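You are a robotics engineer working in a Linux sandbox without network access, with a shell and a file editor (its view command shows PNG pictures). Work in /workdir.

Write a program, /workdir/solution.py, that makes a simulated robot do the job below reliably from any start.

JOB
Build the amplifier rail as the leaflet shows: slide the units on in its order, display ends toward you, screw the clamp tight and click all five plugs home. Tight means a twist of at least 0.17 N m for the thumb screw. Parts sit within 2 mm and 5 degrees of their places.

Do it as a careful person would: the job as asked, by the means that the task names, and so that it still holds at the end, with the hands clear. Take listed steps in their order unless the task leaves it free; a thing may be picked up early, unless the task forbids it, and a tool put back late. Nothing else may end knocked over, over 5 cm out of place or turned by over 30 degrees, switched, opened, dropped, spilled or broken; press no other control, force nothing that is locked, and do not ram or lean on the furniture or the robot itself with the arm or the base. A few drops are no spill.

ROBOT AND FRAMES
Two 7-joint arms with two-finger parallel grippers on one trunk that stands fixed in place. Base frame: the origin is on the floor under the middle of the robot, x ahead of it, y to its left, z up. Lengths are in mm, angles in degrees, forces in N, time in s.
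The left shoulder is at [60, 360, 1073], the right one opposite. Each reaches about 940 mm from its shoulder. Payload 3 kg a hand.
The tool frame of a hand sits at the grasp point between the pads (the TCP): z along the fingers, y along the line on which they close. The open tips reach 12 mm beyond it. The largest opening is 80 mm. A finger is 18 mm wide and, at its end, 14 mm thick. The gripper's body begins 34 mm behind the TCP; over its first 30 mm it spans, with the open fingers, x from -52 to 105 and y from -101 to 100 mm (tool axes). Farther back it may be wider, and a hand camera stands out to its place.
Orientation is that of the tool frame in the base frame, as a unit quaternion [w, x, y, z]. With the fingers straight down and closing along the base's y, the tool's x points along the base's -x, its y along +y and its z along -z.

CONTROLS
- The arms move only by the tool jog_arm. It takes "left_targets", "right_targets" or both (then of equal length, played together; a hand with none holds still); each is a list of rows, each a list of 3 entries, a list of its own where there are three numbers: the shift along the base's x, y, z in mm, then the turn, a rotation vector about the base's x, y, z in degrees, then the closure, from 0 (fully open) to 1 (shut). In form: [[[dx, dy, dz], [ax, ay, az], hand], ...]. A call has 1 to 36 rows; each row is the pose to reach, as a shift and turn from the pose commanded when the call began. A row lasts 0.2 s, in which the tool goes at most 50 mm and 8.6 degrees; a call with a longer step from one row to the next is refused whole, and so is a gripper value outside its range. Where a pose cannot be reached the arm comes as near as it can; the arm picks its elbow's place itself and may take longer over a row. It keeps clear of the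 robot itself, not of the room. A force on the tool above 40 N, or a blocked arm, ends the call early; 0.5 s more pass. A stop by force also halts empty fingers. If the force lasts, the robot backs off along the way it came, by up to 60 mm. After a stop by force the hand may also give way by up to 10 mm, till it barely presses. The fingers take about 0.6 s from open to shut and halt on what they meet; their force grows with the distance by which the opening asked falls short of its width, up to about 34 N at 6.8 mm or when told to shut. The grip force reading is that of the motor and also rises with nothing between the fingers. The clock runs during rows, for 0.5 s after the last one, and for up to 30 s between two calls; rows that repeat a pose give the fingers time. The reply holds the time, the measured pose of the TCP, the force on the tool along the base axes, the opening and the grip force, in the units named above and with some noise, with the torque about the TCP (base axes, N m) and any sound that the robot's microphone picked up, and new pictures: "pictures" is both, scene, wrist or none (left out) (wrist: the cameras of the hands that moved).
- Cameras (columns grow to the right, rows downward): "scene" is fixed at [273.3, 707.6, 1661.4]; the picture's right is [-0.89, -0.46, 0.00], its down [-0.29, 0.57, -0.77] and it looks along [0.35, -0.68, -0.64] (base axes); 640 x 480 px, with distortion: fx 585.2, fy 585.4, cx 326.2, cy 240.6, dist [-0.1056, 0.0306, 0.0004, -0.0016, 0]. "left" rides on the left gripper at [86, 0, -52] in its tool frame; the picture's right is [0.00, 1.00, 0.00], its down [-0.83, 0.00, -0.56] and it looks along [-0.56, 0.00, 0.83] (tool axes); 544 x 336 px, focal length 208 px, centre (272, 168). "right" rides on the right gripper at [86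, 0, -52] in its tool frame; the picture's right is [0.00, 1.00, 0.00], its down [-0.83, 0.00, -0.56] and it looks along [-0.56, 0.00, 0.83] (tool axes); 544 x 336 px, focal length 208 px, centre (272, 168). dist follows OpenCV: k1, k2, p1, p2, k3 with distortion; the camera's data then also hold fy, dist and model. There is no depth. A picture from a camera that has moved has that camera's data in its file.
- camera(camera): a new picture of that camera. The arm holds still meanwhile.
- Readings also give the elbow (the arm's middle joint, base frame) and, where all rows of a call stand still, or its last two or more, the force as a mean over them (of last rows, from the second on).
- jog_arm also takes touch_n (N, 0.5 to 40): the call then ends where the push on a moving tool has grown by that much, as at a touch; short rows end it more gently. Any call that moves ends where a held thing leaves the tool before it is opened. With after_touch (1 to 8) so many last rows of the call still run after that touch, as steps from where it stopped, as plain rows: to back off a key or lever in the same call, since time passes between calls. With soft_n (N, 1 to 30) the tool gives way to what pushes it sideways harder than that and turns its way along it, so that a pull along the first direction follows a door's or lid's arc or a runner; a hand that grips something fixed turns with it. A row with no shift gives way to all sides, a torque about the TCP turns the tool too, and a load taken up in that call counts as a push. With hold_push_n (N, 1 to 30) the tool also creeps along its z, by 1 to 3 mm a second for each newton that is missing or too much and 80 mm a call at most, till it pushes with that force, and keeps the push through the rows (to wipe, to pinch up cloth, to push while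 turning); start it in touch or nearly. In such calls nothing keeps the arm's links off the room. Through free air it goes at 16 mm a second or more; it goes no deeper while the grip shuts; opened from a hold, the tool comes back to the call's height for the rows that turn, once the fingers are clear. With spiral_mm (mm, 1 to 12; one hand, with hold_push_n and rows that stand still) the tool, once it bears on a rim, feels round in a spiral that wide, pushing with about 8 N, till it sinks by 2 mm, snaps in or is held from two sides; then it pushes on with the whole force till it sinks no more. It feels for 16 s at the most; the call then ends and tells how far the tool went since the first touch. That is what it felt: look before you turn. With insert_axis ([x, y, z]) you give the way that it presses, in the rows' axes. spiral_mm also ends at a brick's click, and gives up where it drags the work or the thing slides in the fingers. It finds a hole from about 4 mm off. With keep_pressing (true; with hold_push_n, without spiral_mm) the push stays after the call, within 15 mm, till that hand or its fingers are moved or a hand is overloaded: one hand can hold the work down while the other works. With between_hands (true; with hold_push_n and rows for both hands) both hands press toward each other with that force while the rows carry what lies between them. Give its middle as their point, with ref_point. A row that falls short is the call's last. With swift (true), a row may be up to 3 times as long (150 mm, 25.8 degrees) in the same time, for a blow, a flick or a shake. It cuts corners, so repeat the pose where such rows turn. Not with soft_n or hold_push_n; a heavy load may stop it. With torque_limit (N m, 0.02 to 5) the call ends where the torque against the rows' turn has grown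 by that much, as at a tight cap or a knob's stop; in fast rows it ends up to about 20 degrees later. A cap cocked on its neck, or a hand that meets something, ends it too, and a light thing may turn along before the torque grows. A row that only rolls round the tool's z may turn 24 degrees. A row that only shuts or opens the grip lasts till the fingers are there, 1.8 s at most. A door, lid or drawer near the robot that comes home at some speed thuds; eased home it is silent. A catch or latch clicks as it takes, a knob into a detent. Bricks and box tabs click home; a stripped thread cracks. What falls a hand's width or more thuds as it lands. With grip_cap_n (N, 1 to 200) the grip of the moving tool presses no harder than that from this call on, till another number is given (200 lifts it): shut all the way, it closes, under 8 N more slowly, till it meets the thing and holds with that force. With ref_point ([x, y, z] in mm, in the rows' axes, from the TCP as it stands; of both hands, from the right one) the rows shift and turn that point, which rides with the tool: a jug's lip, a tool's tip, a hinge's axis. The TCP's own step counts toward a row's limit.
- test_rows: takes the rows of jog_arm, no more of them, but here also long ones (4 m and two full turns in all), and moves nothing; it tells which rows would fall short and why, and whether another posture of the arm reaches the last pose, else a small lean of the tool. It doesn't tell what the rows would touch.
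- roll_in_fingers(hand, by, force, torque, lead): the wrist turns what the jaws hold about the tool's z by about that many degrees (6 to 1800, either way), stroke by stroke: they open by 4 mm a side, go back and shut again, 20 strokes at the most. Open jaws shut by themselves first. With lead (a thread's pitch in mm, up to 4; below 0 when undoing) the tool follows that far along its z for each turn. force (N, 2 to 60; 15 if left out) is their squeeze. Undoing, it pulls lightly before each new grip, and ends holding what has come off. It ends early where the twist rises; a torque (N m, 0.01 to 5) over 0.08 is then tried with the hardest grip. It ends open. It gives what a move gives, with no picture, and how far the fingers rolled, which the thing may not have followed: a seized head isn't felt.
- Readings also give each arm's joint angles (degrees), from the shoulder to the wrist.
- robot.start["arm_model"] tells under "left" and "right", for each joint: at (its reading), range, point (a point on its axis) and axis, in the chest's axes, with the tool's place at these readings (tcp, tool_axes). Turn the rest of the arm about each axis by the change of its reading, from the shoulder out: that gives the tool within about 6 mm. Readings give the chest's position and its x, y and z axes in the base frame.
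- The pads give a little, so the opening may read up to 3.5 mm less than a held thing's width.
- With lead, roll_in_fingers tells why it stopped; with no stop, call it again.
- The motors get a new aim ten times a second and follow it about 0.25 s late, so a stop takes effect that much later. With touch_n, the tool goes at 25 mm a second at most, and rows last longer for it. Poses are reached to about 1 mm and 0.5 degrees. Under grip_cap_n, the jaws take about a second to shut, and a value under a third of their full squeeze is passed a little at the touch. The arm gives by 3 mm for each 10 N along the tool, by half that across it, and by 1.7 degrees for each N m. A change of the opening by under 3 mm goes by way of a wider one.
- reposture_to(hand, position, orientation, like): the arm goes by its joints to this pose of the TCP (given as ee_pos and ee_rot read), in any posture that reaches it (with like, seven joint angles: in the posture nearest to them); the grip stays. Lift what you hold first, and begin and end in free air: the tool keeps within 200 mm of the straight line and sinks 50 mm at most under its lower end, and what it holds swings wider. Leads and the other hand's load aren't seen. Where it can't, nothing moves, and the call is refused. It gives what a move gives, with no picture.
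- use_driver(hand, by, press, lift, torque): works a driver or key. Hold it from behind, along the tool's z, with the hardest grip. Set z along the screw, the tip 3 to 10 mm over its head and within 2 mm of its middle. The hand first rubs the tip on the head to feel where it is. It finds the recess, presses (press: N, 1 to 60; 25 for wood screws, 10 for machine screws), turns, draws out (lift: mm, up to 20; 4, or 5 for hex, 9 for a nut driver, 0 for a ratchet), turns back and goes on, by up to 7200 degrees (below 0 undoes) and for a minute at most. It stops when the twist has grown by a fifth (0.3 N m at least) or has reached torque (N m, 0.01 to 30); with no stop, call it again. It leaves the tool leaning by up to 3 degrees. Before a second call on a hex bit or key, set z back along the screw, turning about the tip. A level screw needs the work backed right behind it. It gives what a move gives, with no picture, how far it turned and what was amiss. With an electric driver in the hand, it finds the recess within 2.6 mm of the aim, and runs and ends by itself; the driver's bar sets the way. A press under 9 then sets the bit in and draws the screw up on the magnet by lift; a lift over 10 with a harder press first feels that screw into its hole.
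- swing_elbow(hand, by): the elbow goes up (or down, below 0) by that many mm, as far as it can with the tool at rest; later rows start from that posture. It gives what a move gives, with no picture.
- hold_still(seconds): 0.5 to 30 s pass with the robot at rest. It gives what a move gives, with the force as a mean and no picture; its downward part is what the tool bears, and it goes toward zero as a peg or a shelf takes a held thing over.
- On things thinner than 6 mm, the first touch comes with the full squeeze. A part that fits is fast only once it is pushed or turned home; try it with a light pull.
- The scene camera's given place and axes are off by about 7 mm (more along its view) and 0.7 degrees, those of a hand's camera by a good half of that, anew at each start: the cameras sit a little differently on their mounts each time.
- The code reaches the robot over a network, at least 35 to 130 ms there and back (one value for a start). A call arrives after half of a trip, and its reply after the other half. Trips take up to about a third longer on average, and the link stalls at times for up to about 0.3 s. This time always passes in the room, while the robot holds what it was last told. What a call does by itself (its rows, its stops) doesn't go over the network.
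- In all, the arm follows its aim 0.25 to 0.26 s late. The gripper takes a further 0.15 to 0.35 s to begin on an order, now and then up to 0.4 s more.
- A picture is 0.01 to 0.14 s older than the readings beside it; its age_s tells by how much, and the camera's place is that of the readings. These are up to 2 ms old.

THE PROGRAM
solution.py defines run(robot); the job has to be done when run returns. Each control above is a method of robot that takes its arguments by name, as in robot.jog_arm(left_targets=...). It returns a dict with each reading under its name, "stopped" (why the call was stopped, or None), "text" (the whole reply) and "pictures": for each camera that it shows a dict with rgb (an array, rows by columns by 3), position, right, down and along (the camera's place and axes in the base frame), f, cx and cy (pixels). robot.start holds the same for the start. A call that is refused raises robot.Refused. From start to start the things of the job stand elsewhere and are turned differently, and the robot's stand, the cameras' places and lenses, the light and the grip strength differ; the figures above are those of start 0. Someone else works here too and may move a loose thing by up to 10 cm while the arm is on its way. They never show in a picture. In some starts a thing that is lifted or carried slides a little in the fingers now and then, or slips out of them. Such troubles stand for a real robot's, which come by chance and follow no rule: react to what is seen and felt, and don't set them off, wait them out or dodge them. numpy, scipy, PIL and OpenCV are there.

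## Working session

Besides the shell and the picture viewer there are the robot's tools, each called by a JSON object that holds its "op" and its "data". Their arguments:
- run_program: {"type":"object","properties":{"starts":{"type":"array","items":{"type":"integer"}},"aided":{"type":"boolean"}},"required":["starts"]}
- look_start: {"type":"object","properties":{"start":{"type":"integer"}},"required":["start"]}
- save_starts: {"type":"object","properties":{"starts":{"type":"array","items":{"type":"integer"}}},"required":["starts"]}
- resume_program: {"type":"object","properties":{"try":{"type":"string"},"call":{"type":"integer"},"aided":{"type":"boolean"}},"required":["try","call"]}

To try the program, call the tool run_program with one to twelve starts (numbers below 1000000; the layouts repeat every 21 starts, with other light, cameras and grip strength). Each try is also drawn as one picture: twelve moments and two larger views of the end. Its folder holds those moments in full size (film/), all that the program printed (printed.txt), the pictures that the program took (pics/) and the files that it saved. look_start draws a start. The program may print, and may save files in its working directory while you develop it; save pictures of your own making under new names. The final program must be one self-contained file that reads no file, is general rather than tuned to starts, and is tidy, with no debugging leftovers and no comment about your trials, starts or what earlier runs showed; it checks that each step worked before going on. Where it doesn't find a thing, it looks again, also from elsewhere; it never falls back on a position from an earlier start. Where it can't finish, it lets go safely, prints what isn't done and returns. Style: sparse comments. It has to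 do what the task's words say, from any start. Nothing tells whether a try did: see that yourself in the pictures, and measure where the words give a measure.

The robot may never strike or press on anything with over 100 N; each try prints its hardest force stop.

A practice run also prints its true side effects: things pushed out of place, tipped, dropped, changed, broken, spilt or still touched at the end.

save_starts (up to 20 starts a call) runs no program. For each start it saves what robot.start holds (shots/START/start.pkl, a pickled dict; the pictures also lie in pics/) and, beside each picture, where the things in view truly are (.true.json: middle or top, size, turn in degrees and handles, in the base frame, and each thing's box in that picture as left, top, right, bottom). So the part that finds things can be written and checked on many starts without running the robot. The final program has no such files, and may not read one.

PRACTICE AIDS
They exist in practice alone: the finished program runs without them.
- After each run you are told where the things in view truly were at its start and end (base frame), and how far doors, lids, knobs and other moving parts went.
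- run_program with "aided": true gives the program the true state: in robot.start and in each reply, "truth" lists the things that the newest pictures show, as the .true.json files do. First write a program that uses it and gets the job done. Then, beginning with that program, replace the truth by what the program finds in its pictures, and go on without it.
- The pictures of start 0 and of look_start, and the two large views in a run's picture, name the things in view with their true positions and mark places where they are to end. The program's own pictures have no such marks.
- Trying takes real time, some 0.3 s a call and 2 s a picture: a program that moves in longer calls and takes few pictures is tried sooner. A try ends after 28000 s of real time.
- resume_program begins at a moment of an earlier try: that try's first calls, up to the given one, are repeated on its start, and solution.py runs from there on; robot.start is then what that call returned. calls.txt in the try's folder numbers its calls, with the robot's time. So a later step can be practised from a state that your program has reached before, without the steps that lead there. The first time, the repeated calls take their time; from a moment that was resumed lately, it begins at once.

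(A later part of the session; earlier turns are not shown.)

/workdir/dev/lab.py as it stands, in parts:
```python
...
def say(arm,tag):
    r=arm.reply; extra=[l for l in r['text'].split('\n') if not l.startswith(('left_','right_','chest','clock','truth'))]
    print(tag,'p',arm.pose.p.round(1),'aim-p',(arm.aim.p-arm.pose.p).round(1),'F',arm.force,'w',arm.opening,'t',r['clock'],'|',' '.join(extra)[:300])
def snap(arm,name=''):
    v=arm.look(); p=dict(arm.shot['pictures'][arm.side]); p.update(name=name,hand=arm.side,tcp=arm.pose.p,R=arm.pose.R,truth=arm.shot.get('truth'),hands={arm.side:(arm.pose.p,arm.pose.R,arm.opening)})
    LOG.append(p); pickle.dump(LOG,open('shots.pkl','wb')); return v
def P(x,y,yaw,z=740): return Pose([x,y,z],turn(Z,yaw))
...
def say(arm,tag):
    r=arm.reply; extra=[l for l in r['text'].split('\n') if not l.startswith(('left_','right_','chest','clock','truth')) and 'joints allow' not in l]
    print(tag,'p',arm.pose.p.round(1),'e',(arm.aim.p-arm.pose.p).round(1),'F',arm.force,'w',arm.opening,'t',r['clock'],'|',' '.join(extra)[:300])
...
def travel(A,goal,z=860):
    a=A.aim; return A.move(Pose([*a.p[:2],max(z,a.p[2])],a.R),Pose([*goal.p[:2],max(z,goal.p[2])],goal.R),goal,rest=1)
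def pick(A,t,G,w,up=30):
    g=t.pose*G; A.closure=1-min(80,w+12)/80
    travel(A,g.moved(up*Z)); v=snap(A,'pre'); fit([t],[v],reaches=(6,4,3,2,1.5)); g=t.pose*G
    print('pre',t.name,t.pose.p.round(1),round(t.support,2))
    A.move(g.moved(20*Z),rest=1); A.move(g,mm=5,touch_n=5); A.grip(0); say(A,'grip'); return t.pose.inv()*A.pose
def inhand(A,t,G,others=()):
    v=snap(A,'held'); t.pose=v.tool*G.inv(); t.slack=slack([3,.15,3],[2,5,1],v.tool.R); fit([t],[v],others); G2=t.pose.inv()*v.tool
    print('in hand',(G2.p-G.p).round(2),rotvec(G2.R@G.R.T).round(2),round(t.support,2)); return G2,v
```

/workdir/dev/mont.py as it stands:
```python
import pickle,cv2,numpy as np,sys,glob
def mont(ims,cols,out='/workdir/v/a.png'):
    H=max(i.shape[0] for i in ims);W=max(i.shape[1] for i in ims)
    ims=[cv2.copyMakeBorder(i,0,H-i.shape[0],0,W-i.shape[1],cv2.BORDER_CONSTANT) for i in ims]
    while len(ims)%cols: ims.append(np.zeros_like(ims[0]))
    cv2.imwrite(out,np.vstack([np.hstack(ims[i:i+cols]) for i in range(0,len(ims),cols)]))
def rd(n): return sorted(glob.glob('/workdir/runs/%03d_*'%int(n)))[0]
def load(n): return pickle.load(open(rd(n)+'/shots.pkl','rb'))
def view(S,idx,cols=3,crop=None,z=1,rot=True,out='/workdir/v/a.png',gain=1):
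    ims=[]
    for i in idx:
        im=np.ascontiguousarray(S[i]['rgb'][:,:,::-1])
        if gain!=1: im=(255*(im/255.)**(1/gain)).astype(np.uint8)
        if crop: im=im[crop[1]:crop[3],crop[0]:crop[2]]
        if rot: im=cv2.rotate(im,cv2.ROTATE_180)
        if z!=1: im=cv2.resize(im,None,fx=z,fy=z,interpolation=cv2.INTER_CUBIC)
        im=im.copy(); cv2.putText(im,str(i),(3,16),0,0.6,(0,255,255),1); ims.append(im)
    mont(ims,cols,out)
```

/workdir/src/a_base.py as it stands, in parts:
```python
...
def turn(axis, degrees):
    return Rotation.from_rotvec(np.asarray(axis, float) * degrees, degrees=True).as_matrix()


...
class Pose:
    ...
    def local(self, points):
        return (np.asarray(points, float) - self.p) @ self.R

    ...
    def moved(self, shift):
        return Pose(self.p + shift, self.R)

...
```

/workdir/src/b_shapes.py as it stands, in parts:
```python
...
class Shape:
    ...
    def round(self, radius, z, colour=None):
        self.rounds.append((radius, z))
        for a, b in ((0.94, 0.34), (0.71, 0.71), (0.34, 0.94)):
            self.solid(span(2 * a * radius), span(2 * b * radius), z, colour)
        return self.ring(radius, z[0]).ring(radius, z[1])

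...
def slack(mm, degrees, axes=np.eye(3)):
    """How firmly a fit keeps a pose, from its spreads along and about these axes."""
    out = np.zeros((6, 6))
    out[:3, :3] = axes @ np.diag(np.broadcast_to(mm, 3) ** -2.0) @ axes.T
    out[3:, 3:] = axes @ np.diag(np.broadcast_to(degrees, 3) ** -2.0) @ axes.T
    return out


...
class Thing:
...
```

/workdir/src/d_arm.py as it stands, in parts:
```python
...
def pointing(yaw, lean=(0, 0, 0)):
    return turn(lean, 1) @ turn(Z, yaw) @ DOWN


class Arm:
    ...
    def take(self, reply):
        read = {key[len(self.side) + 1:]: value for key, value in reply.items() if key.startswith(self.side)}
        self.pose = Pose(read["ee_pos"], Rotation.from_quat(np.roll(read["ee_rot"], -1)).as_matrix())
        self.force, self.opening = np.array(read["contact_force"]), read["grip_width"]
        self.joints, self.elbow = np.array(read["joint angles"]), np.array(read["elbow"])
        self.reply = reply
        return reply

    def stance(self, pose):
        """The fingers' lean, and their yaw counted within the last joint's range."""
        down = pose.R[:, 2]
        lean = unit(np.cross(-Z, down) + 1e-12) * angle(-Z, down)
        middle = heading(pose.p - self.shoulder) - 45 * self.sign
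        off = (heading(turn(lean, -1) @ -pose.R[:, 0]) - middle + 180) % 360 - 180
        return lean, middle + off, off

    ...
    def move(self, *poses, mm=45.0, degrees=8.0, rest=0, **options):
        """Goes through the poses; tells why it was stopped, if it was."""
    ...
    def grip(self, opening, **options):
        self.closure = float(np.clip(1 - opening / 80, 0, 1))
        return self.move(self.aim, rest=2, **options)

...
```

{"op": "run_program", "data": {"starts": [3], "aided": true}}

```text
start 3: the program ran to its end; ended at 218 s after 115 calls; force stops 0; side effects: none; picture: runs/014_start3/film.png
truly, at the start (base frame, mm): gateway unit middle [826.0, -518.0, 758.0], turned -6.0 degrees; rail amplifier middle [630.0, -412.0, 759.0], turned -140.0 degrees; rail amplifier middle [642.0, -323.0, 759.0], turned -178.0 degrees; rail amplifier middle [750.0, -460.0, 759.0], turned 111.0 degrees; rail amplifier middle [639.0, -201.0, 759.0], turned 101.0 degrees; end unit middle [794.0, -232.0, 758.0], turned -179.0 degrees; end clamp middle [579.0, -313.0, 750.0], turned 168.0 degrees; terminal plug middle [678.0, 162.0, 752.0], turned -177.0 degrees; amplifier plug middle [794.0, -156.0, 752.0], turned 0.0 degrees; amplifier plug middle [577.0, -85.0, 752.0], turned -143.0 degrees; amplifier plug middle [807.0, 72.0, 752.0], turned -90.0 degrees; amplifier plug middle [688.0, -114.0, 758.0], turned -109.0 degrees; thumb screw middle [790.0, -39.0, 748.0], turned -72.0 degrees; plug board middle [715.0, 52.0, 753.0], turned -90.0 degrees; amplifier rail leaflet middle [941.0, -160.0, 873.0], turned -88.0 degrees
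truly, at the end (base frame, mm): gateway unit middle [725.0, -100.0, 773.0], turned -90.0 degrees; rail amplifier middle [725.0, -118.0, 774.0], turned -90.0 degrees; rail amplifier middle [725.0, -130.0, 774.0], turned -90.0 degrees; rail amplifier middle [725.0, -142.0, 774.0], turned -90.0 degrees; rail amplifier middle [726.0, -154.0, 780.0], turned -90.0 degrees; end unit middle [725.0, -166.0, 773.0], turned -90.0 degrees; end clamp middle [526.0, -309.0, 749.0], turned 16.0 degrees; terminal plug middle [678.0, 162.0, 752.0], turned -177.0 degrees; amplifier plug middle [794.0, -156.0, 752.0], turned 0.0 degrees; amplifier plug middle [577.0, -85.0, 752.0], turned -143.0 degrees; amplifier plug middle [807.0, 72.0, 752.0], turned -90.0 degrees; amplifier plug middle [600.0, -140.0, 752.0], turned 0.0 degrees; thumb screw middle [790.0, -39.0, 748.0], turned -72.0 degrees; amplifier rail leaflet middle [941.0, -160.0, 873.0], turned -88.0 degrees; plug board middle [715.0, 52.0, 753.0], turned -90.0 degrees
740. ] 0.31
grip p [ 637.9 -196.5  767. ] e [ 1.   0.1 -0. ] F [-0.1  0.2  0.6] w 72.3 t 155.8 | 
in hand [ 1.49 -0.31 -0.65] [ 0.54 -0.58 -0.23] 0.36
near p [ 724.9 -237.8  786.3] e [0. 0. 0.] F [-0.7 -0.1  0.1] w 72.3 t 164.8 | stopped in row 3 (right hand): the force on the tool changed by as much as was asked; the commanded pose now lies on the row's line, as far along as the tool got
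set p [ 724.9 -237.7  786.3] e [0. 0. 0.] F [ 0.9 -0.5  0.1] w 72.3 t 165.9 | stopped in row 3 (right hand): the force on the tool changed by as much as was asked; the commanded pose now lies on the row's line, as far along as the tool got
  in rail [145.11  -1.03  19.97]
on p [ 726.1 -197.1  788.2] e [-0.4 -0.4 -1.5] F [-0.1 -0.7  2.5] w 72.3 t 170.4 | 
slid p [ 725.6 -161.2  788.2] e [ 0.  -0.3 -1.5] F [-0.2 -0.8  3.4] w 72.3 t 173.0 | 
home p [ 725.7 -160.7  788.1] e [0. 0. 0.] F [ 0.1 -1.4  0.6] w 72.3 t 176.1 | stopped in row 13 (right hand): the force on the tool changed by as much as was asked; the commanded pose now lies on the row's line, as far along as the tool got
  in rail [68.33  0.15 21.71] want 66.0
  seen [66.12  0.36 16.35] [-1.  -0.6 -0.8] 0.37
pre end unit [ 793.4 -231.6  740. ] 0.65
grip p [ 789.9 -232.   766.2] e [-0.5  0.3  0.8] F [ 0.4  0.1 -0.2] w 71.6 t 187.2 | 
in hand [1.44 0.09 0.2 ] [ 0.09  0.72 -0.03] 0.81
near p [ 725.5 -237.3  783.2] e [-0.1 -0.5  1.2] F [-0.1  0.7  0.2] w 71.6 t 192.6 | 
set p [ 725.6 -237.5  781.4] e [0. 0. 0.] F [-0.2 -0.2 -0.3] w 71.6 t 194.1 | stopped in row 5 (right hand): the force on the tool changed by as much as was asked; the commanded pose now lies on the row's line, as far along as the tool got
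  in rail [145.93   0.04  14.95]
on p [ 724.7 -196.9  781.6] e [0.7 0.1 0.2] F [ 0.1 -0.2 -0.8] w 71.6 t 198.7 | 
slid p [ 725.2 -172.9  781.5] e [0.2 0.1 0.3] F [ 0.3 -0.4  0. ] w 71.6 t 200.6 | 
home p [ 725.3 -169.9  781.5] e [0. 0. 0.] F [ 0.9 -0.8 -0.6] w 71.6 t 204.1 | stopped in row 14 (right hand): the force on the tool changed by as much as was asked; the commanded pose now lies on the row's line, as far along as the tool got
  in rail [78.18 -0.09 15.08] want 78.0
  seen [77.83  0.46 15.28] [ 0.2  0.  -0.4] 0.75
pre clamp [ 578.9 -312.2  740. ] 0.67
grip p [ 576.2 -311.3  755.4] e [-0.2 -0.3  0.6] F [0.8 0.  0.8] w 49.3 t 216.0 | 
lost p [ 599.5 -298.8  858.9] e [0. 0. 0.] F [ 1.3 -0.2 -0.1] w 0.0 t 217.9 | stopped in row 7 (right hand): the held thing left the tool; the commanded pose is now the measured one
```

```bash
cd /workdir; cut -c1-150 runs/014_start3/printed.txt | head -62; cd dev;  python -c "
from mont import *
S=load(14); print([(i,s['name']) for i,s in enumerate(S)])
view(S,[2,3,5,6,13,14,15,18,19],3,z=1,gain=1.2)
"
```

```text
elbow [ 182.2 -318.8 1368.2]
pre plug [ 687.8 -112.7  746. ] 0.78
grip p [ 688.4 -112.6  773.4] e [-0.1  0.1 -0.1] F [ 0.2  1.  -0.4] w 17.2 t 16.6 | 
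down p [ 598.9 -140.   767.4] e [0. 0. 0.] F [-0.2  1.1 -0.1] w 17.2 t 23.1 | stopped in row 7 (right hand): the force on the tool changed by as much 
pre gateway [ 826.6 -517.2  740. ] 0.61
grip p [ 827.8 -517.1  767.2] e [-1.2 -0.1 -0.2] F [-0.9 -0.1 -0.1] w 71.8 t 36.0 | 
in hand [-1.52 -0.13  0.35] [ 0.01 -0.75  0.12] 0.69
near p [ 724.7 -231.7  785.3] e [ 0.5 -0.9  0.3] F [-0.4 -1.1 -1.1] w 71.8 t 41.5 | 
set p [ 725.4 -231.5  782.2] e [0. 0. 0.] F [0.3 0.3 0. ] w 71.8 t 43.3 | stopped in row 7 (right hand): the force on the tool changed by as much as w
  in rail [144.78   0.24  14.64]
on p [ 725.3 -191.7  782.2] e [-0.2  0.1  0.4] F [ 0.5  0.3 -0.7] w 71.8 t 47.9 | 
slid p [ 725.6 -103.1  782.2] e [-0.6  1.5  0.4] F [-1.4 -2.2 -2.4] w 71.8 t 52.6 | 
home p [ 725.7 -101.5  782.4] e [0. 0. 0.] F [-1.3 -2.1 -0.8] w 71.8 t 55.9 | stopped in row 14 (right hand): the force on the tool changed by as much
  in rail [15.01  0.52 14.85] want 12.0
  seen [12.69  0.66 14.91] [-0.   0.2 -0.1] 0.78
pre blue amplifier [ 630.1 -410.8  740. ] 0.79
grip p [ 626.6 -412.8  766.7] e [ 0.4 -0.5  0.3] F [ 0.7 -0.1 -0.4] w 71.7 t 67.3 | 
in hand [-0.26 -0.4  -0.52] [ 0.81  0.55 -0.82] 0.52
near p [ 723.7 -235.4  785. ] e [0. 0. 0.] F [2.3 0.2 0.1] w 71.7 t 71.9 | stopped in row 3 (right hand): the force on the tool changed by as much as 
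set p [ 723.8 -236.3  781.7] e [0. 0. 0.] F [-0.1 -0.7  1.3] w 71.7 t 73.8 | stopped in row 7 (right hand): the force on the tool changed by as much a
  in rail [145.74  -0.41  15.51]
on p [ 724.3 -196.1  781.9] e [-0.3  0.5  0.2] F [ 2.9 -1.9 -1.1] w 71.7 t 78.3 | 
slid p [ 724.2 -123.7  781.8] e [-0.3  0.1  0.3] F [ 2.3 -2.2 -3.8] w 71.7 t 82.3 | 
home p [ 724.2 -121.1  781.7] e [0. 0. 0.] F [ 0.3 -1.7 -0.1] w 71.7 t 85.8 | stopped in row 14 (right hand): the force on the tool changed by as much
  in rail [30.73  0.28 15.49] want 30.0
  seen [30.45 -0.3  15.2 ] [ 0.  -0.4 -0.2] 0.8
pre red amplifier [ 642.2 -322.2  740. ] 0.73
grip p [ 637.2 -323.3  768.1] e [ 1.   0.9 -1.1] F [0.  0.2 0.4] w 71.7 t 96.7 | 
in hand [-0.3  -0.4  -0.47] [ 0.7  -0.05 -0.24] 0.66
near p [ 724.8 -237.7  786.2] e [ 0.8  0.1 -0.6] F [-0.3  0.1 -0.5] w 71.7 t 102.1 | 
set p [ 725.5 -237.5  783.3] e [0. 0. 0.] F [ 0.1 -0.1  0.5] w 71.7 t 104.1 | stopped in row 7 (right hand): the force on the tool changed by as much 
  in rail [145.49   0.02  15.74]
on p [ 725.2 -196.9  783.5] e [0.3 0.3 0.3] F [ 0.2  0.  -0.4] w 71.7 t 108.6 | 
slid p [ 725.3 -136.3  783.4] e [ 0.2 -0.3  0.4] F [-1.3 -0.1 -0.3] w 71.7 t 112.2 | 
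home p [ 725.1 -134.2  783.8] e [0. 0. 0.] F [-0.7 -1.8 -0.7] w 71.7 t 115.6 | stopped in row 14 (right hand): the force on the tool changed by as muc
  in rail [42.73 -0.34 16.14] want 42.0
  seen [41.79  0.18 14.63] [-0.  -0.4 -0.3] 0.84
pre yellow amplifier [ 750.  -459.5  740. ] 0.76
grip p [ 748.8 -455.3  767. ] e [-0.2 -0.4  0. ] F [ 0.2  0.4 -0.1] w 71.6 t 127.6 | 
in hand [-0.62 -0.42 -0.74] [ 0.9  -0.47 -0.61] 0.52
near p [ 724.9 -236.2  784.2] e [-0.6 -0.4  0.1] F [-0.5  0.2 -0.3] w 71.6 t 134.8 | 
set p [ 724.8 -236.2  782.3] e [0. 0. 0.] F [ 0.3 -0.4 -0.2] w 71.6 t 136.3 | stopped in row 5 (right hand): the force on the tool changed by as much 
  in rail [145.52   0.5   16.05]
on p [ 724.2 -196.3  782.3] e [0.  0.7 0.4] F [ 0.5 -0.1  0.1] w 71.6 t 140.9 | 
slid p [ 724.3 -147.4  782.4] e [-0.1 -0.2  0.3] F [ 2.5  0.7 -0.5] w 71.6 t 143.8 | 
home p [ 724.4 -146.4  782.4] e [0. 0. 0.] F [ 1.  -2.1 -0.1] w 71.6 t 147.2 | stopped in row 14 (right hand): the force on the tool changed by as muc
  in rail [55.76  0.16 16.15] want 54.0
  seen [54.31 -0.47 15.35] [ 0.  -0.7 -0.9] 0.84
pre teal amplifier [ 639.7 -200.4  740. ] 0.31
grip p [ 637.9 -196.5  767. ] e [ 1.   0.1 -0. ] F [-0.1  0.2  0.6] w 72.3 t 155.8 | 
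in hand [ 1.49 -0.31 -0.65] [ 0.54 -0.58 -0.23] 0.36
near p [ 724.9 -237.8  786.3] e [0. 0. 0.] F [-0.7 -0.1  0.1] w 72.3 t 164.8 | stopped in row 3 (right hand): the force on the tool changed by as much
set p [ 724.9 -237.7  786.3] e [0. 0. 0.] F [ 0.9 -0.5  0.1] w 72.3 t 165.9 | stopped in row 3 (right hand): the force on the tool changed by as much 
  in rail [145.11  -1.03  19.97]
on p [ 726.1 -197.1  788.2] e [-0.4 -0.4 -1.5] F [-0.1 -0.7  2.5] w 72.3 t 170.4 | 
slid p [ 725.6 -161.2  788.2] e [ 0.  -0.3 -1.5] F [-0.2 -0.8  3.4] w 72.3 t 173.0 | 
home p [ 725.7 -160.7  788.1] e [0. 0. 0.] F [ 0.1 -1.4  0.6] w 72.3 t 176.1 | stopped in row 13 (right hand): the force on the tool changed by as muc
  in rail [68.33  0.15 21.71] want 66.0
  seen [66.12  0.36 16.35] [-1.  -0.6 -0.8] 0.37
pre end unit [ 793.4 -231.6  740. ] 0.65
grip p [ 789.9 -232.   766.2] e [-0.5  0.3  0.8] F [ 0.4  0.1 -0.2] w 71.6 t 187.2 | 
in hand [1.44 0.09 0.2 ] [ 0.09  0.72 -0.03] 0.81
[(0, 'pre'), (1, 'pre'), (2, 'held'), (3, 'left'), (4, 'pre'), (5, 'held'), (6, 'left'), (7, 'pre'), (8, 'held'), (9, 'left'), (10, 'pre'), (11, 'held'), (12, 'left'), (13, 'pre'), (14, 'held'), (15, 'left'), (16, 'pre'), (17, 'held'), (18, 'left'), (19, 'pre')]
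```

View /workdir/v/a.png

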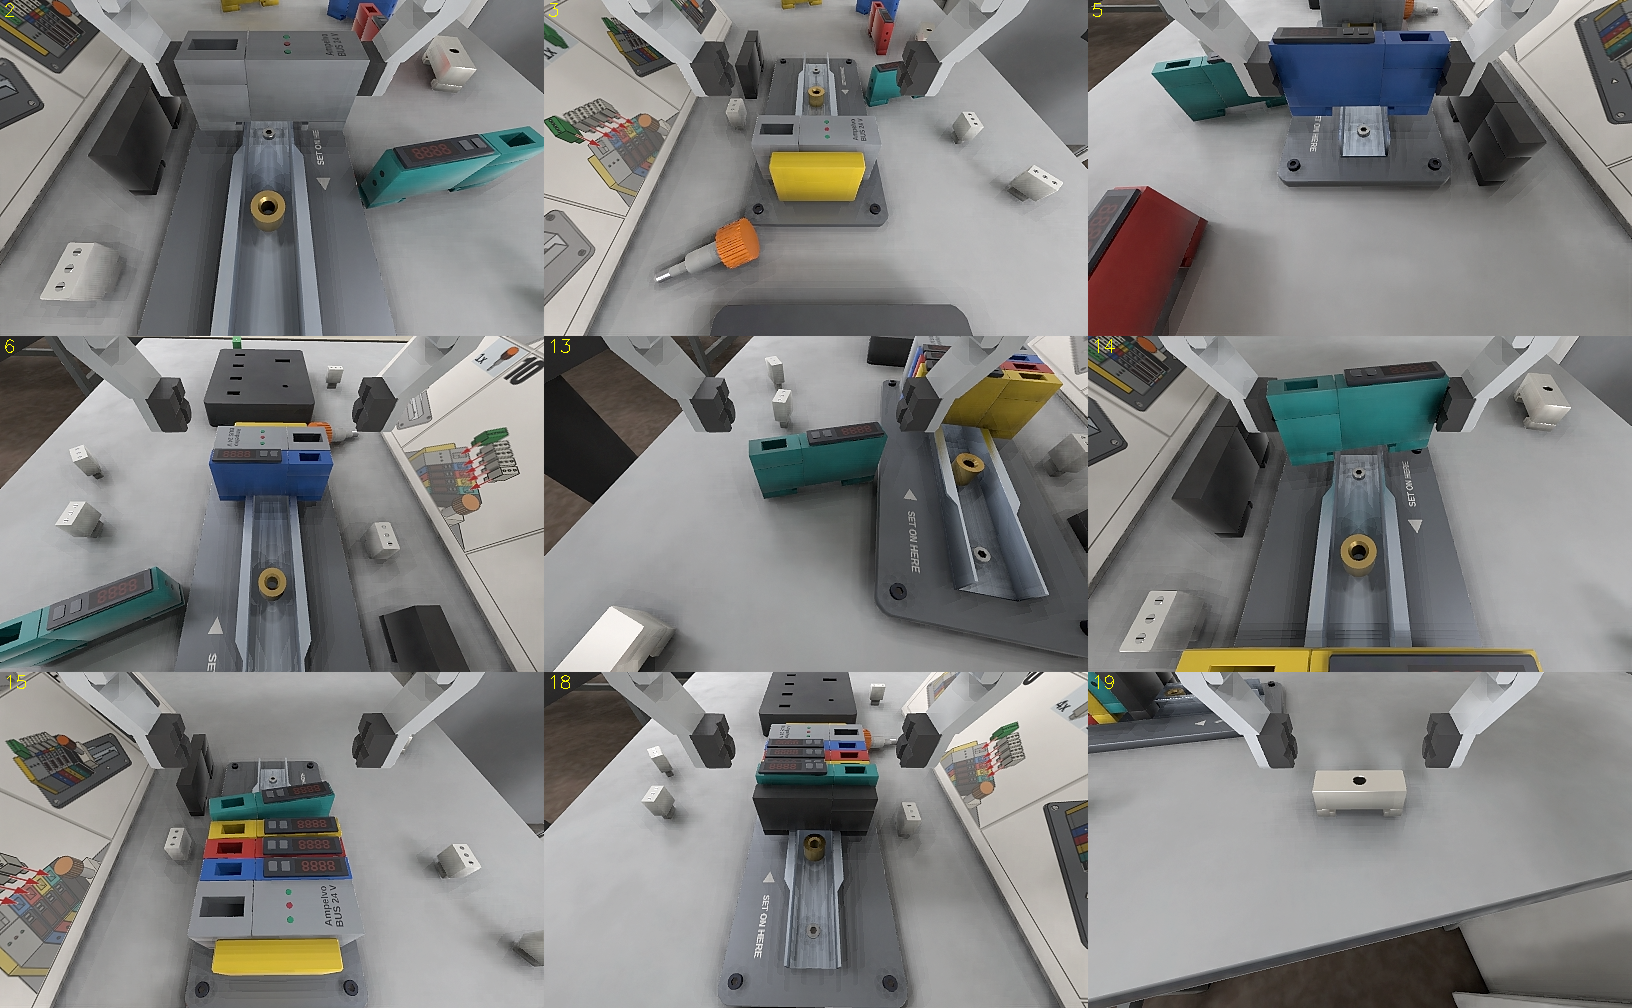

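```bash
cd /workdir; awk '$2>146 && $2<156' runs/014_start3/calls.txt; cat > solution.py <<'EOF'
import sys; sys.path[:0]=['/workdir/dev','/workdir']
from lab import *
def boot(robot):
    s=pickle.load(open('/workdir/shots/3/start.pkl','rb')); now=robot.start
    class Rb: start=s
    out=[]
    for h in ('left','right'):
        a=Arm(Rb,h); a.robot=robot; a.take(now); a.aim=a.pose; out.append(a)
    return out
def run(robot):
    L,R=boot(robot)
    R.mount[:]=[.44,-2.55,.71,.05,-.15,.03]
    rail=Thing('rail',RAIL,P(724.9,-86.9,-89.94))
    seat=lambda x,z=0: rail.pose*Pose([x,0,FLANGE-SLOT+z])
    U=[Thing(n,SHAPES[n],seat(x),slack([1,1,.3],1)) for n,x in (('gateway',12.5),('blue amplifier',30.5),('red amplifier',42.5),('yellow amplifier',54.5))]
    for k,(pose,u,f,err) in enumerate([(P(600,-140,0),U[1],0,(0,0)),(P(577,-85,-143),U[2],0,(1.0,0)),(P(794,-156,0),U[3],0,(0,1.5))]):
        t=Thing('plug',SHAPES['white plug'],pose)
        G=Pose([5,0,22.5],pointing(180))
        if abs(R.stance(pose*G)[2])>140: t.pose=pose*Pose(R=turn(Z,180))
        G=pick(R,t,G,18)
        sock=lambda z,e=(0,0): u.pose*Pose([e[0],SOCKET+e[1],28+z])
        if travel(R,sock(20)*G): say(R,'lost'); continue
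        G,v=inhand(R,t,G,U+[rail]); fit(U,[v],[rail,t]); print(' units',[(rail.pose.local(w.pose.p).round(1),round(w.support,2)) for w in U])
        R.move(sock(10,err)*G,mm=5,rest=1); say(R,'near'); snap(R,'near')
        for z in (8,7,6,5,4,3,2,1,0,-1,-2,-3,-4,-5):
            s=R.move(sock(z,err)*G,rest=2); say(R,'z %d'%z); print('    at',sock(0).local((R.pose*G.inv()).p).round(1))
            if R.force[2]>16 or s: break
        snap(R,'in'); R.grip(26); R.move(R.aim.moved(35*Z),mm=10); v=snap(R,'left')
        t.pose=sock(0); t.slack=slack(2,3); fit([t],[v],U); print('  seen',sock(0).local(t.pose.p).round(2),round(t.support,2))
EOF
python - <<'EOF'
s=open('/workdir/solution.py').read()
b=s[s.index('def boot'):s.index('def run')]
open('/workdir/dev/lab.py','a').write(b)
open('/workdir/solution.py','w').write(s.replace(b,''))
EOF
```

```text
73 147.2 s jog_arm
74 148.6 s jog_arm
75 149.7 s jog_arm
76 149.8 s camera
77 151.8 s jog_arm
78 151.8 s camera
79 152.9 s jog_arm
80 154.2 s jog_arm
81 155.8 s jog_arm
```

{"op": "resume_program", "data": {"try": "014_start3", "call": 75, "aided": true}}

```text
start 3: the program ran to its end; ended at 246 s after 81 calls; force stops 1, the hardest at 40 N; side effects: none; picture: runs/015_start3/film.png
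truly, at the start (base frame, mm): gateway unit middle [826.0, -518.0, 758.0], turned -6.0 degrees; rail amplifier middle [630.0, -412.0, 759.0], turned -140.0 degrees; rail amplifier middle [642.0, -323.0, 759.0], turned -178.0 degrees; rail amplifier middle [750.0, -460.0, 759.0], turned 111.0 degrees; rail amplifier middle [639.0, -201.0, 759.0], turned 101.0 degrees; end unit middle [794.0, -232.0, 758.0], turned -179.0 degrees; end clamp middle [579.0, -313.0, 750.0], turned 168.0 degrees; terminal plug middle [678.0, 162.0, 752.0], turned -177.0 degrees; amplifier plug middle [794.0, -156.0, 752.0], turned 0.0 degrees; amplifier plug middle [577.0, -85.0, 752.0], turned -143.0 degrees; amplifier plug middle [807.0, 72.0, 752.0], turned -90.0 degrees; amplifier plug middle [688.0, -114.0, 758.0], turned -109.0 degrees; thumb screw middle [790.0, -39.0, 748.0], turned -72.0 degrees; plug board middle [715.0, 52.0, 753.0], turned -90.0 degrees; amplifier rail leaflet middle [941.0, -160.0, 873.0], turned -88.0 degrees
truly, at the end (base frame, mm): gateway unit middle [725.0, -100.0, 773.0], turned -90.0 degrees; rail amplifier middle [725.0, -118.0, 774.0], turned -90.0 degrees; rail amplifier middle [725.0, -131.0, 774.0], turned -90.0 degrees; rail amplifier middle [725.0, -144.0, 774.0], turned -92.0 degrees; rail amplifier middle [638.0, -197.0, 759.0], turned 112.0 degrees; end unit middle [794.0, -232.0, 758.0], turned -179.0 degrees; end clamp middle [579.0, -313.0, 750.0], turned 168.0 degrees; terminal plug middle [678.0, 162.0, 752.0], turned -177.0 degrees; amplifier plug middle [794.0, -156.0, 752.0], turned 0.0 degrees; amplifier plug middle [748.0, -131.0, 796.0], turned -90.0 degrees; amplifier plug middle [807.0, 72.0, 752.0], turned -90.0 degrees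; amplifier plug middle [748.0, -118.0, 796.0], turned -89.0 degrees; thumb screw middle [790.0, -39.0, 748.0], turned -72.0 degrees; amplifier rail leaflet middle [947.0, -160.0, 873.0], turned -89.0 degrees; plug board middle [715.0, 52.0, 753.0], turned -90.0 degrees
780.3] e [ 0.6 -0.1  0. ] F [ 0.  -0.3 -0.5] w 0.0 t 220.8 | stops so far: 1, the hardest at 40 N
in hand [1.67 1.27 0.34] [-1.66  4.56  0.24] 0.47
 units [(array([12.3,  0.2, 14.9]), np.float64(0.65)), (array([29.7, -0.1, 15. ]), np.float64(0.79)), (array([41.8,  0.1, 14.9]), np.float64(0.64)), (array([56.1, -0.5, 15.2]), np.float64(0.81))]
near p [ 748.5 -151.4  833.5] e [1.5 0.4 0.2] F [ 0.   0.1 -1.1] w 0.0 t 226.1 | stops so far: 1, the hardest at 40 N
z 8 p [ 748.3 -150.9  831.4] e [ 1.7 -0.1  0.3] F [-0.6  0.2 -0.3] w 0.0 t 227.3 | stops so far: 1, the hardest at 40 N
    at [-0.4 -0.2  7.8]
z 7 p [ 749.4 -150.6  830.8] e [ 0.6 -0.4 -0.1] F [ 0.   0.4 -0.2] w 0.0 t 228.4 | stops so far: 1, the hardest at 40 N
    at [-0.7  0.9  7.2]
z 6 p [ 749.4 -150.6  829.6] e [ 0.6 -0.4  0.1] F [1.1 0.2 0. ] w 0.0 t 229.6 | stops so far: 1, the hardest at 40 N
    at [-0.7  0.9  6. ]
z 5 p [ 749.3 -150.3  828.5] e [ 0.7 -0.7  0.2] F [ 0.3  0.2 -0.3] w 0.0 t 230.8 | stops so far: 1, the hardest at 40 N
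    at [-1.   0.8  4.9]
z 4 p [ 749.2 -150.6  827.4] e [ 0.8 -0.4  0.3] F [-0.5  0.   0.2] w 0.0 t 231.9 | stops so far: 1, the hardest at 40 N
    at [-0.7  0.7  3.8]
z 3 p [ 749.2 -150.6  826.5] e [ 0.8 -0.4  0.2] F [ 0.4  0.  -0.2] w 0.0 t 233.1 | stops so far: 1, the hardest at 40 N
    at [-0.7  0.8  2.9]
z 2 p [ 748.5 -150.7  825.5] e [ 1.5 -0.3  0.2] F [-0.4 -0.9  0.2] w 0.0 t 234.3 | stops so far: 1, the hardest at 40 N
    at [-0.6  0.1  1.9]
z 1 p [ 748.8 -151.7  824.5] e [1.2 0.7 0.2] F [-0.4  0.6 -0.5] w 0.0 t 235.4 | stops so far: 1, the hardest at 40 N
    at [0.4 0.4 0.9]
z 0 p [ 748.8 -151.8  823.8] e [ 1.1  0.8 -0.1] F [-0.7 -0.9 -0.2] w 0.0 t 236.6 | stops so far: 1, the hardest at 40 N
    at [0.5 0.4 0.2]
z -1 p [ 748.4 -150.7  822.7] e [ 1.5 -0.3 -0. ] F [0.8 0.2 0.7] w 0.0 t 237.8 | stops so far: 1, the hardest at 40 N
    at [-0.6 -0.  -0.9]
z -2 p [ 747.4 -151.1  821.7] e [ 2.5  0.  -0. ] F [-0.2 -0.4  0.5] w 0.0 t 238.9 | stops so far: 1, the hardest at 40 N
    at [-0.2 -1.  -1.9]
z -3 p [ 747.6 -150.8  820.9] e [ 2.3 -0.3 -0.2] F [-1.1  1.  -0.3] w 0.0 t 240.1 | stops so far: 1, the hardest at 40 N
    at [-0.5 -0.8 -2.7]
z -4 p [ 748.2 -150.9  819.8] e [ 1.7 -0.2 -0.1] F [-1.  -0.4  0.2] w 0.0 t 241.3 | stops so far: 1, the hardest at 40 N
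    at [-0.4 -0.2 -3.8]
z -5 p [ 748.2 -150.9  818.6] e [ 1.7 -0.2  0.1] F [-0.1 -0.3 -0.2] w 0.0 t 242.4 | stops so far: 1, the hardest at 40 N
    at [-0.4 -0.2 -5. ]
  seen [ 0.12 -0.06 -0.19] 0.42
```

```bash
cd /workdir; sed 's/ p \[[^]]*\]//; s/ w [0-9.]* t [0-9.]*//' runs/015_start3/printed.txt | cut -c1-170 | head -80 | paste -sd' ' | sed 's/ z /\nz /g; s/pre plug/\npre plug/g; s/  */ /g'; cd dev;  python -c "
from mont import *
S=load(15); print([(i,s['name']) for i,s in enumerate(S)])
view(S,[1,2,3,4,6,7,8,9,10],3,z=1,gain=1.2)
"
```

```text
pre plug [ 599.1 -138.9 740. ] 0.74 grip e [-0.4 0.3 -1. ] F [-0.1 -0.1 0. ] | stops so far: 1, the hardest at 40 N in hand [0.62 0.72 0.36] [-1.53 0.2 0.32] 0.66 units [(array([11.9, -0.1, 15. ]), np.float64(0.72)), (array([30.1, 0. , 15. ]), np.float64(0.67)), (array([41.6, 0.2, 15. ]), np.float64(0.73)), (array([54.2, -0.5, 1 near e [-0.9 0.4 0.5] F [ 0.9 -0.2 -0.1] | stops so far: 1, the hardest at 40 N
z 8 e [-0.9 1.7 -0.6] F [ 0.7 -0.5 -0.4] | stops so far: 1, the hardest at 40 N at [1.7 1.1 8.5]
z 7 e [-0.6 0.8 -0.6] F [-0.6 0.7 0.2] | stops so far: 1, the hardest at 40 N at [0.8 0.8 7.6]
z 6 e [-0. 1. -1.] F [0.9 0.2 0.9] | stops so far: 1, the hardest at 40 N at [1. 0.2 7. ]
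z 5 e [-0.1 0.1 -1.5] F [ 0.3 -0.1 2.1] | stops so far: 1, the hardest at 40 N at [0.1 0.3 6.5]
z 4 e [-0.1 0.3 -1.6] F [-0.5 -0.3 2.3] | stops so far: 1, the hardest at 40 N at [0.3 0.3 5.6]
z 3 e [-0.3 0.2 -2.4] F [-0.1 -0.8 4.8] | stops so far: 1, the hardest at 40 N at [0.2 0.5 5.4]
z 2 e [-0.3 0.2 -3.4] F [-0.2 -1.5 3.3] | stops so far: 1, the hardest at 40 N at [0.2 0.5 5.4]
z 1 e [-0.7 0.3 -4.1] F [-1.1 1.1 5.2] | stops so far: 1, the hardest at 40 N at [0.3 0.9 5.1]
z 0 e [-0.7 0.2 -4.6] F [ 0.3 -0.4 6. ] | stops so far: 1, the hardest at 40 N at [0.2 0.8 4.6]
z -1 e [-0.7 0.3 -4.8] F [ 0.6 -1.4 6. ] | stops so far: 1, the hardest at 40 N at [0.3 0.8 3.8]
z -2 e [-0.7 0.2 -5.5] F [ 0.3 -0.4 8. ] | stops so far: 1, the hardest at 40 N at [0.2 0.9 3.4]
z -3 e [-0.7 0.2 -6.4] F [-0.2 -1.3 7.6] | stops so far: 1, the hardest at 40 N at [0.2 0.9 3.3]
z -4 e [-1.1 0.1 -7.1] F [-0.5 -1.3 9. ] | stops so far: 1, the hardest at 40 N at [0.1 1.3 3.1]
z -5 e [-1.2 -0. -5.3] F [-0.3 -0.6 7.6] | heard: snap stops so far: 1, the hardest at 40 N at [0. 1.4 0.2] seen [-0.54 0.66 0.49] 0.79 
pre plug [577.3 -83.7 740. ] 0.52 grip e [0.3 1.2 0.5] F [ 0.1 -0.9 -0.4] | stops so far: 1, the hardest at 40 N in hand [ 0.17 -0.2 0.31] [ 0.25 0.06 -0.22] 0.79 units [(array([12.1, 0.3, 15. ]), np.float64(0.56)), (array([29.8, -0.1, 15. ]), np.float64(0.71)), (array([41.8, -0.2, 15. ]), np.float64(0.54)), (array([55.5, -0.1, 1 near e [0.6 0.6 0.2] F [-0.7 -0.8 -0.2] | stops so far: 1, the hardest at 40 N
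z 8 e [0.5 0.4 0.1] F [ 0.3 -0.2 -0.2] | stops so far: 1, the hardest at 40 N at [ 1.6 -0.6 7.9]
z 7 e [-0.2 0.2 -0.1] F [ 0.2 -0.8 0.1] | stops so far: 1, the hardest at 40 N at [1.4 0.1 7.1]
z 6 e [-0.2 0.2 -0.8] F [0.2 0.2 1.3] | stops so far: 1, the hardest at 40 N at [1.4 0.1 6.8]
z 5 e [-0.3 -0.1 -1.6] F [-0.5 0.3 2. ] | stops so far: 1, the hardest at 40 N at [1.1 0.2 6.6]
z 4 e [-0.5 0.2 -1.8] F [-0.6 -0.6 2.6] | stops so far: 1, the hardest at 40 N at [1.4 0.5 5.8]
z 3 e [-0.7 0.1 -2.6] F [-0.6 0.2 4.4] | stops so far: 1, the hardest at 40 N at [1.3 0.8 5.6]
z 2 e [-0.9 0.1 -3.3] F [-1. -0.3 6. ] | stops so far: 1, the hardest at 40 N at [1.3 1. 5.3]
z 1 e [-0.9 -0.1 -4.2] F [-0.2 -0.2 7.2] | stops so far: 1, the hardest at 40 N at [1. 1.1 5.2]
z 0 e [-0.9 0.3 -4.1] F [-1.3 1. 4.9] | stops so far: 1, the hardest at 40 N at [1.4 1.1 4.1]
z -1 e [-1. 0.6 -5.1] F [-0.9 -0.1 8. ] | stops so far: 1, the hardest at 40 N at [1.6 1.2 4.1]
z -2 e [-1. 0.6 -5.8] F [-1.5 0. 8.9] | stops so far: 1, the hardest at 40 N at [1.6 1.2 3.8]
z -3 e [-1. 0.7 -6. ] F [-1.9 0. 10.3] | stops so far: 1, the hardest at 40 N at [1.6 1.2 3. ]
z -4 e [-0.8 0.6 -7. ] F [ 0.5 -0.1 10.2] | stops so far: 1, the hardest at 40 N at [1.5 1.1 3. ]
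z -5 e [-0.8 0.4 -5.6] F [ 0. -0.2 7.4] | heard: snap stops so far: 1, the hardest at 40 N at [1.4 1. 0.6] seen [1.08 0.99 1.01] 0.81 
pre plug [ 793.3 -155.6 740. ] 0.76 grip e [ 0.6 -0.1 0. ] F [ 0. -0.3 -0.5] | stops so far: 1, the hardest at 40 N in hand [1.67 1.27 0.34] [-1.66 4.56 0.24] 0.47 units [(array([12.3, 0.2, 14.9]), np.float64(0.65)), (array([29.7, -0.1, 15. ]), np.float64(0.79)), (array([41.8, 0.1, 14.9]), np.float64(0.64)), (array([56.1, -0.5, 1 near e [1.5 0.4 0.2] F [ 0. 0.1 -1.1] | stops so far: 1, the hardest at 40 N
z 8 e [ 1.7 -0.1 0.3] F [-0.6 0.2 -0.3] | stops so far: 1, the hardest at 40 N at [-0.4 -0.2 7.8]
z 7 e [ 0.6 -0.4 -0.1] F [ 0. 0.4 -0.2] | stops so far: 1, the hardest at 40 N at [-0.7 0.9 7.2]
z 6 e [ 0.6 -0.4 0.1] F [1.1 0.2 0. ] | stops so far: 1, the hardest at 40 N at [-0.7 0.9 6. ]
z 5 e [ 0.7 -0.7 0.2] F [ 0.3 0.2 -0.3] | stops so far: 1, the hardest at 40 N
[(0, 'pre'), (1, 'held'), (2, 'near'), (3, 'in'), (4, 'left'), (5, 'pre'), (6, 'held'), (7, 'near'), (8, 'in'), (9, 'left'), (10, 'pre'), (11, 'held'), (12, 'near'), (13, 'in'), (14, 'left')]
```

View /workdir/v/a.png

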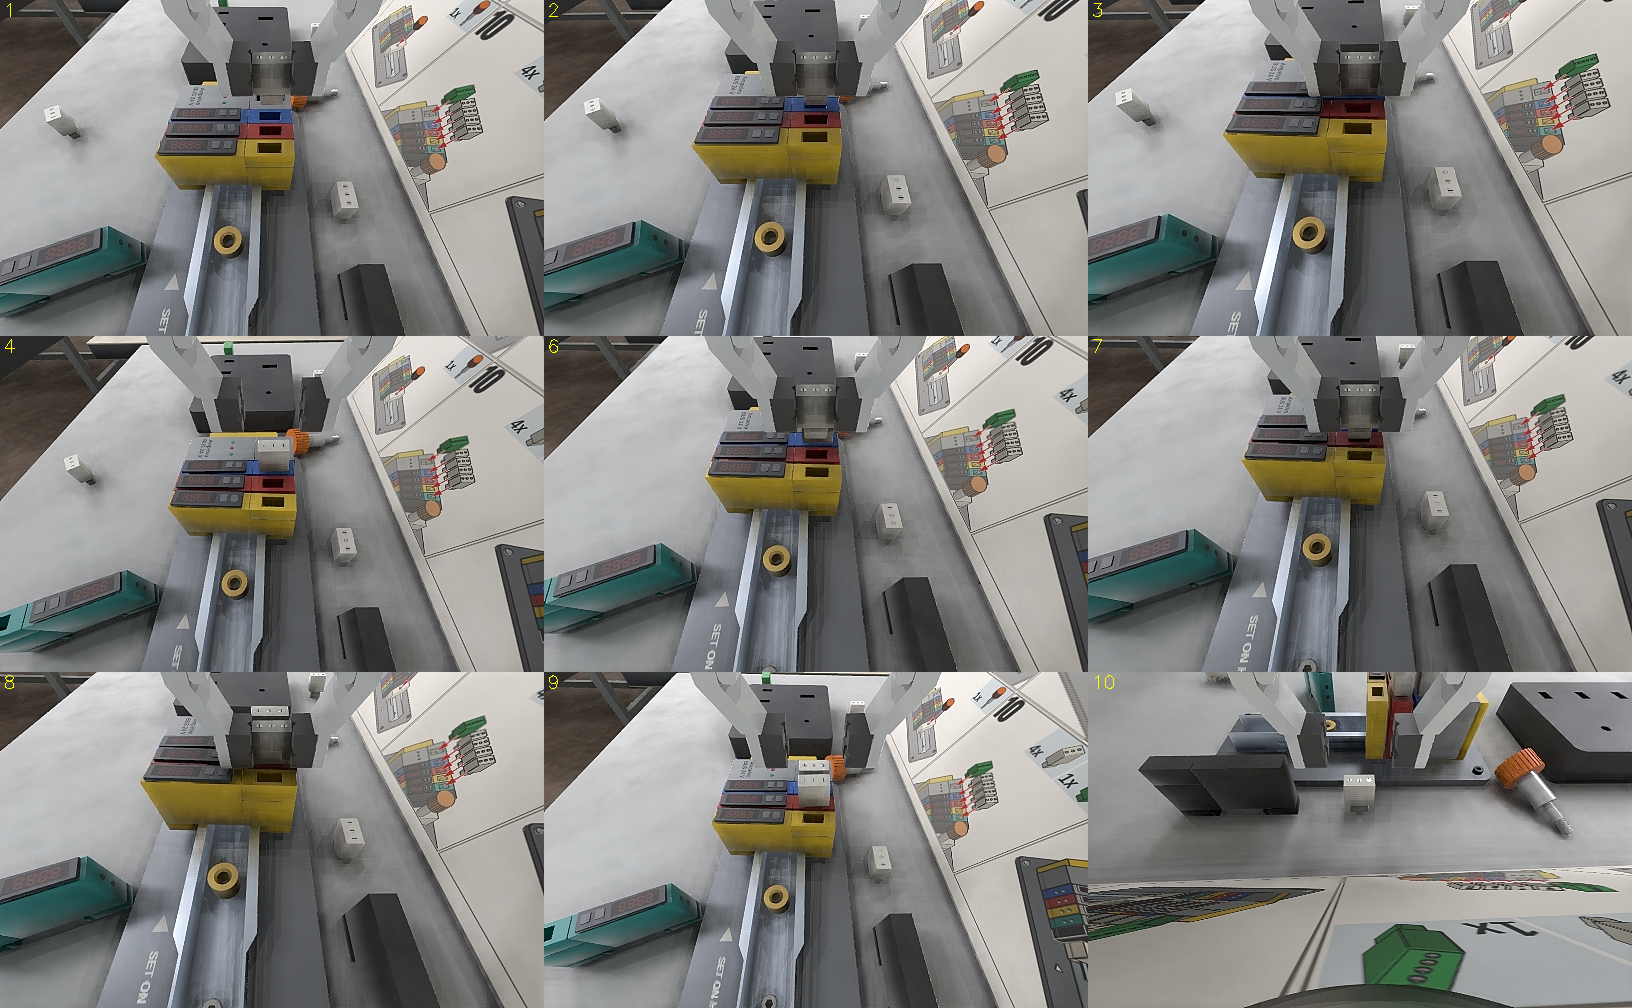

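```bash
cd /workdir; sed -n 74,84p runs/015_start3/calls.txt; ls runs/015_start3/film; cd dev;  python -c "
from mont import *
S=load(15); print(S[0]['tcp'],S[0]['R'].round(2))
view(S,[0],1,z=1.5,gain=1.2)
"
```

```text
74 147.6 s jog_arm
75 148.8 s jog_arm
76 152.5 s jog_arm
77 152.6 s camera
78 153.6 s jog_arm
79 155.0 s jog_arm
80 156.5 s jog_arm
81 160.5 s jog_arm
82 160.6 s camera
83 161.9 s jog_arm
84 161.9 s camera
00_0s.png
01_21s.png
02_36s.png
03_56s.png
04_78s.png
05_92s.png
06_115s.png
07_133s.png
08_161s.png
09_192s.png
10_217s.png
11_246s.png
[ 604.24055905 -138.74281439  794.23351004] [[ 1. -0.  0.]
 [-0. -1.  0.]
 [ 0. -0. -1.]]
```

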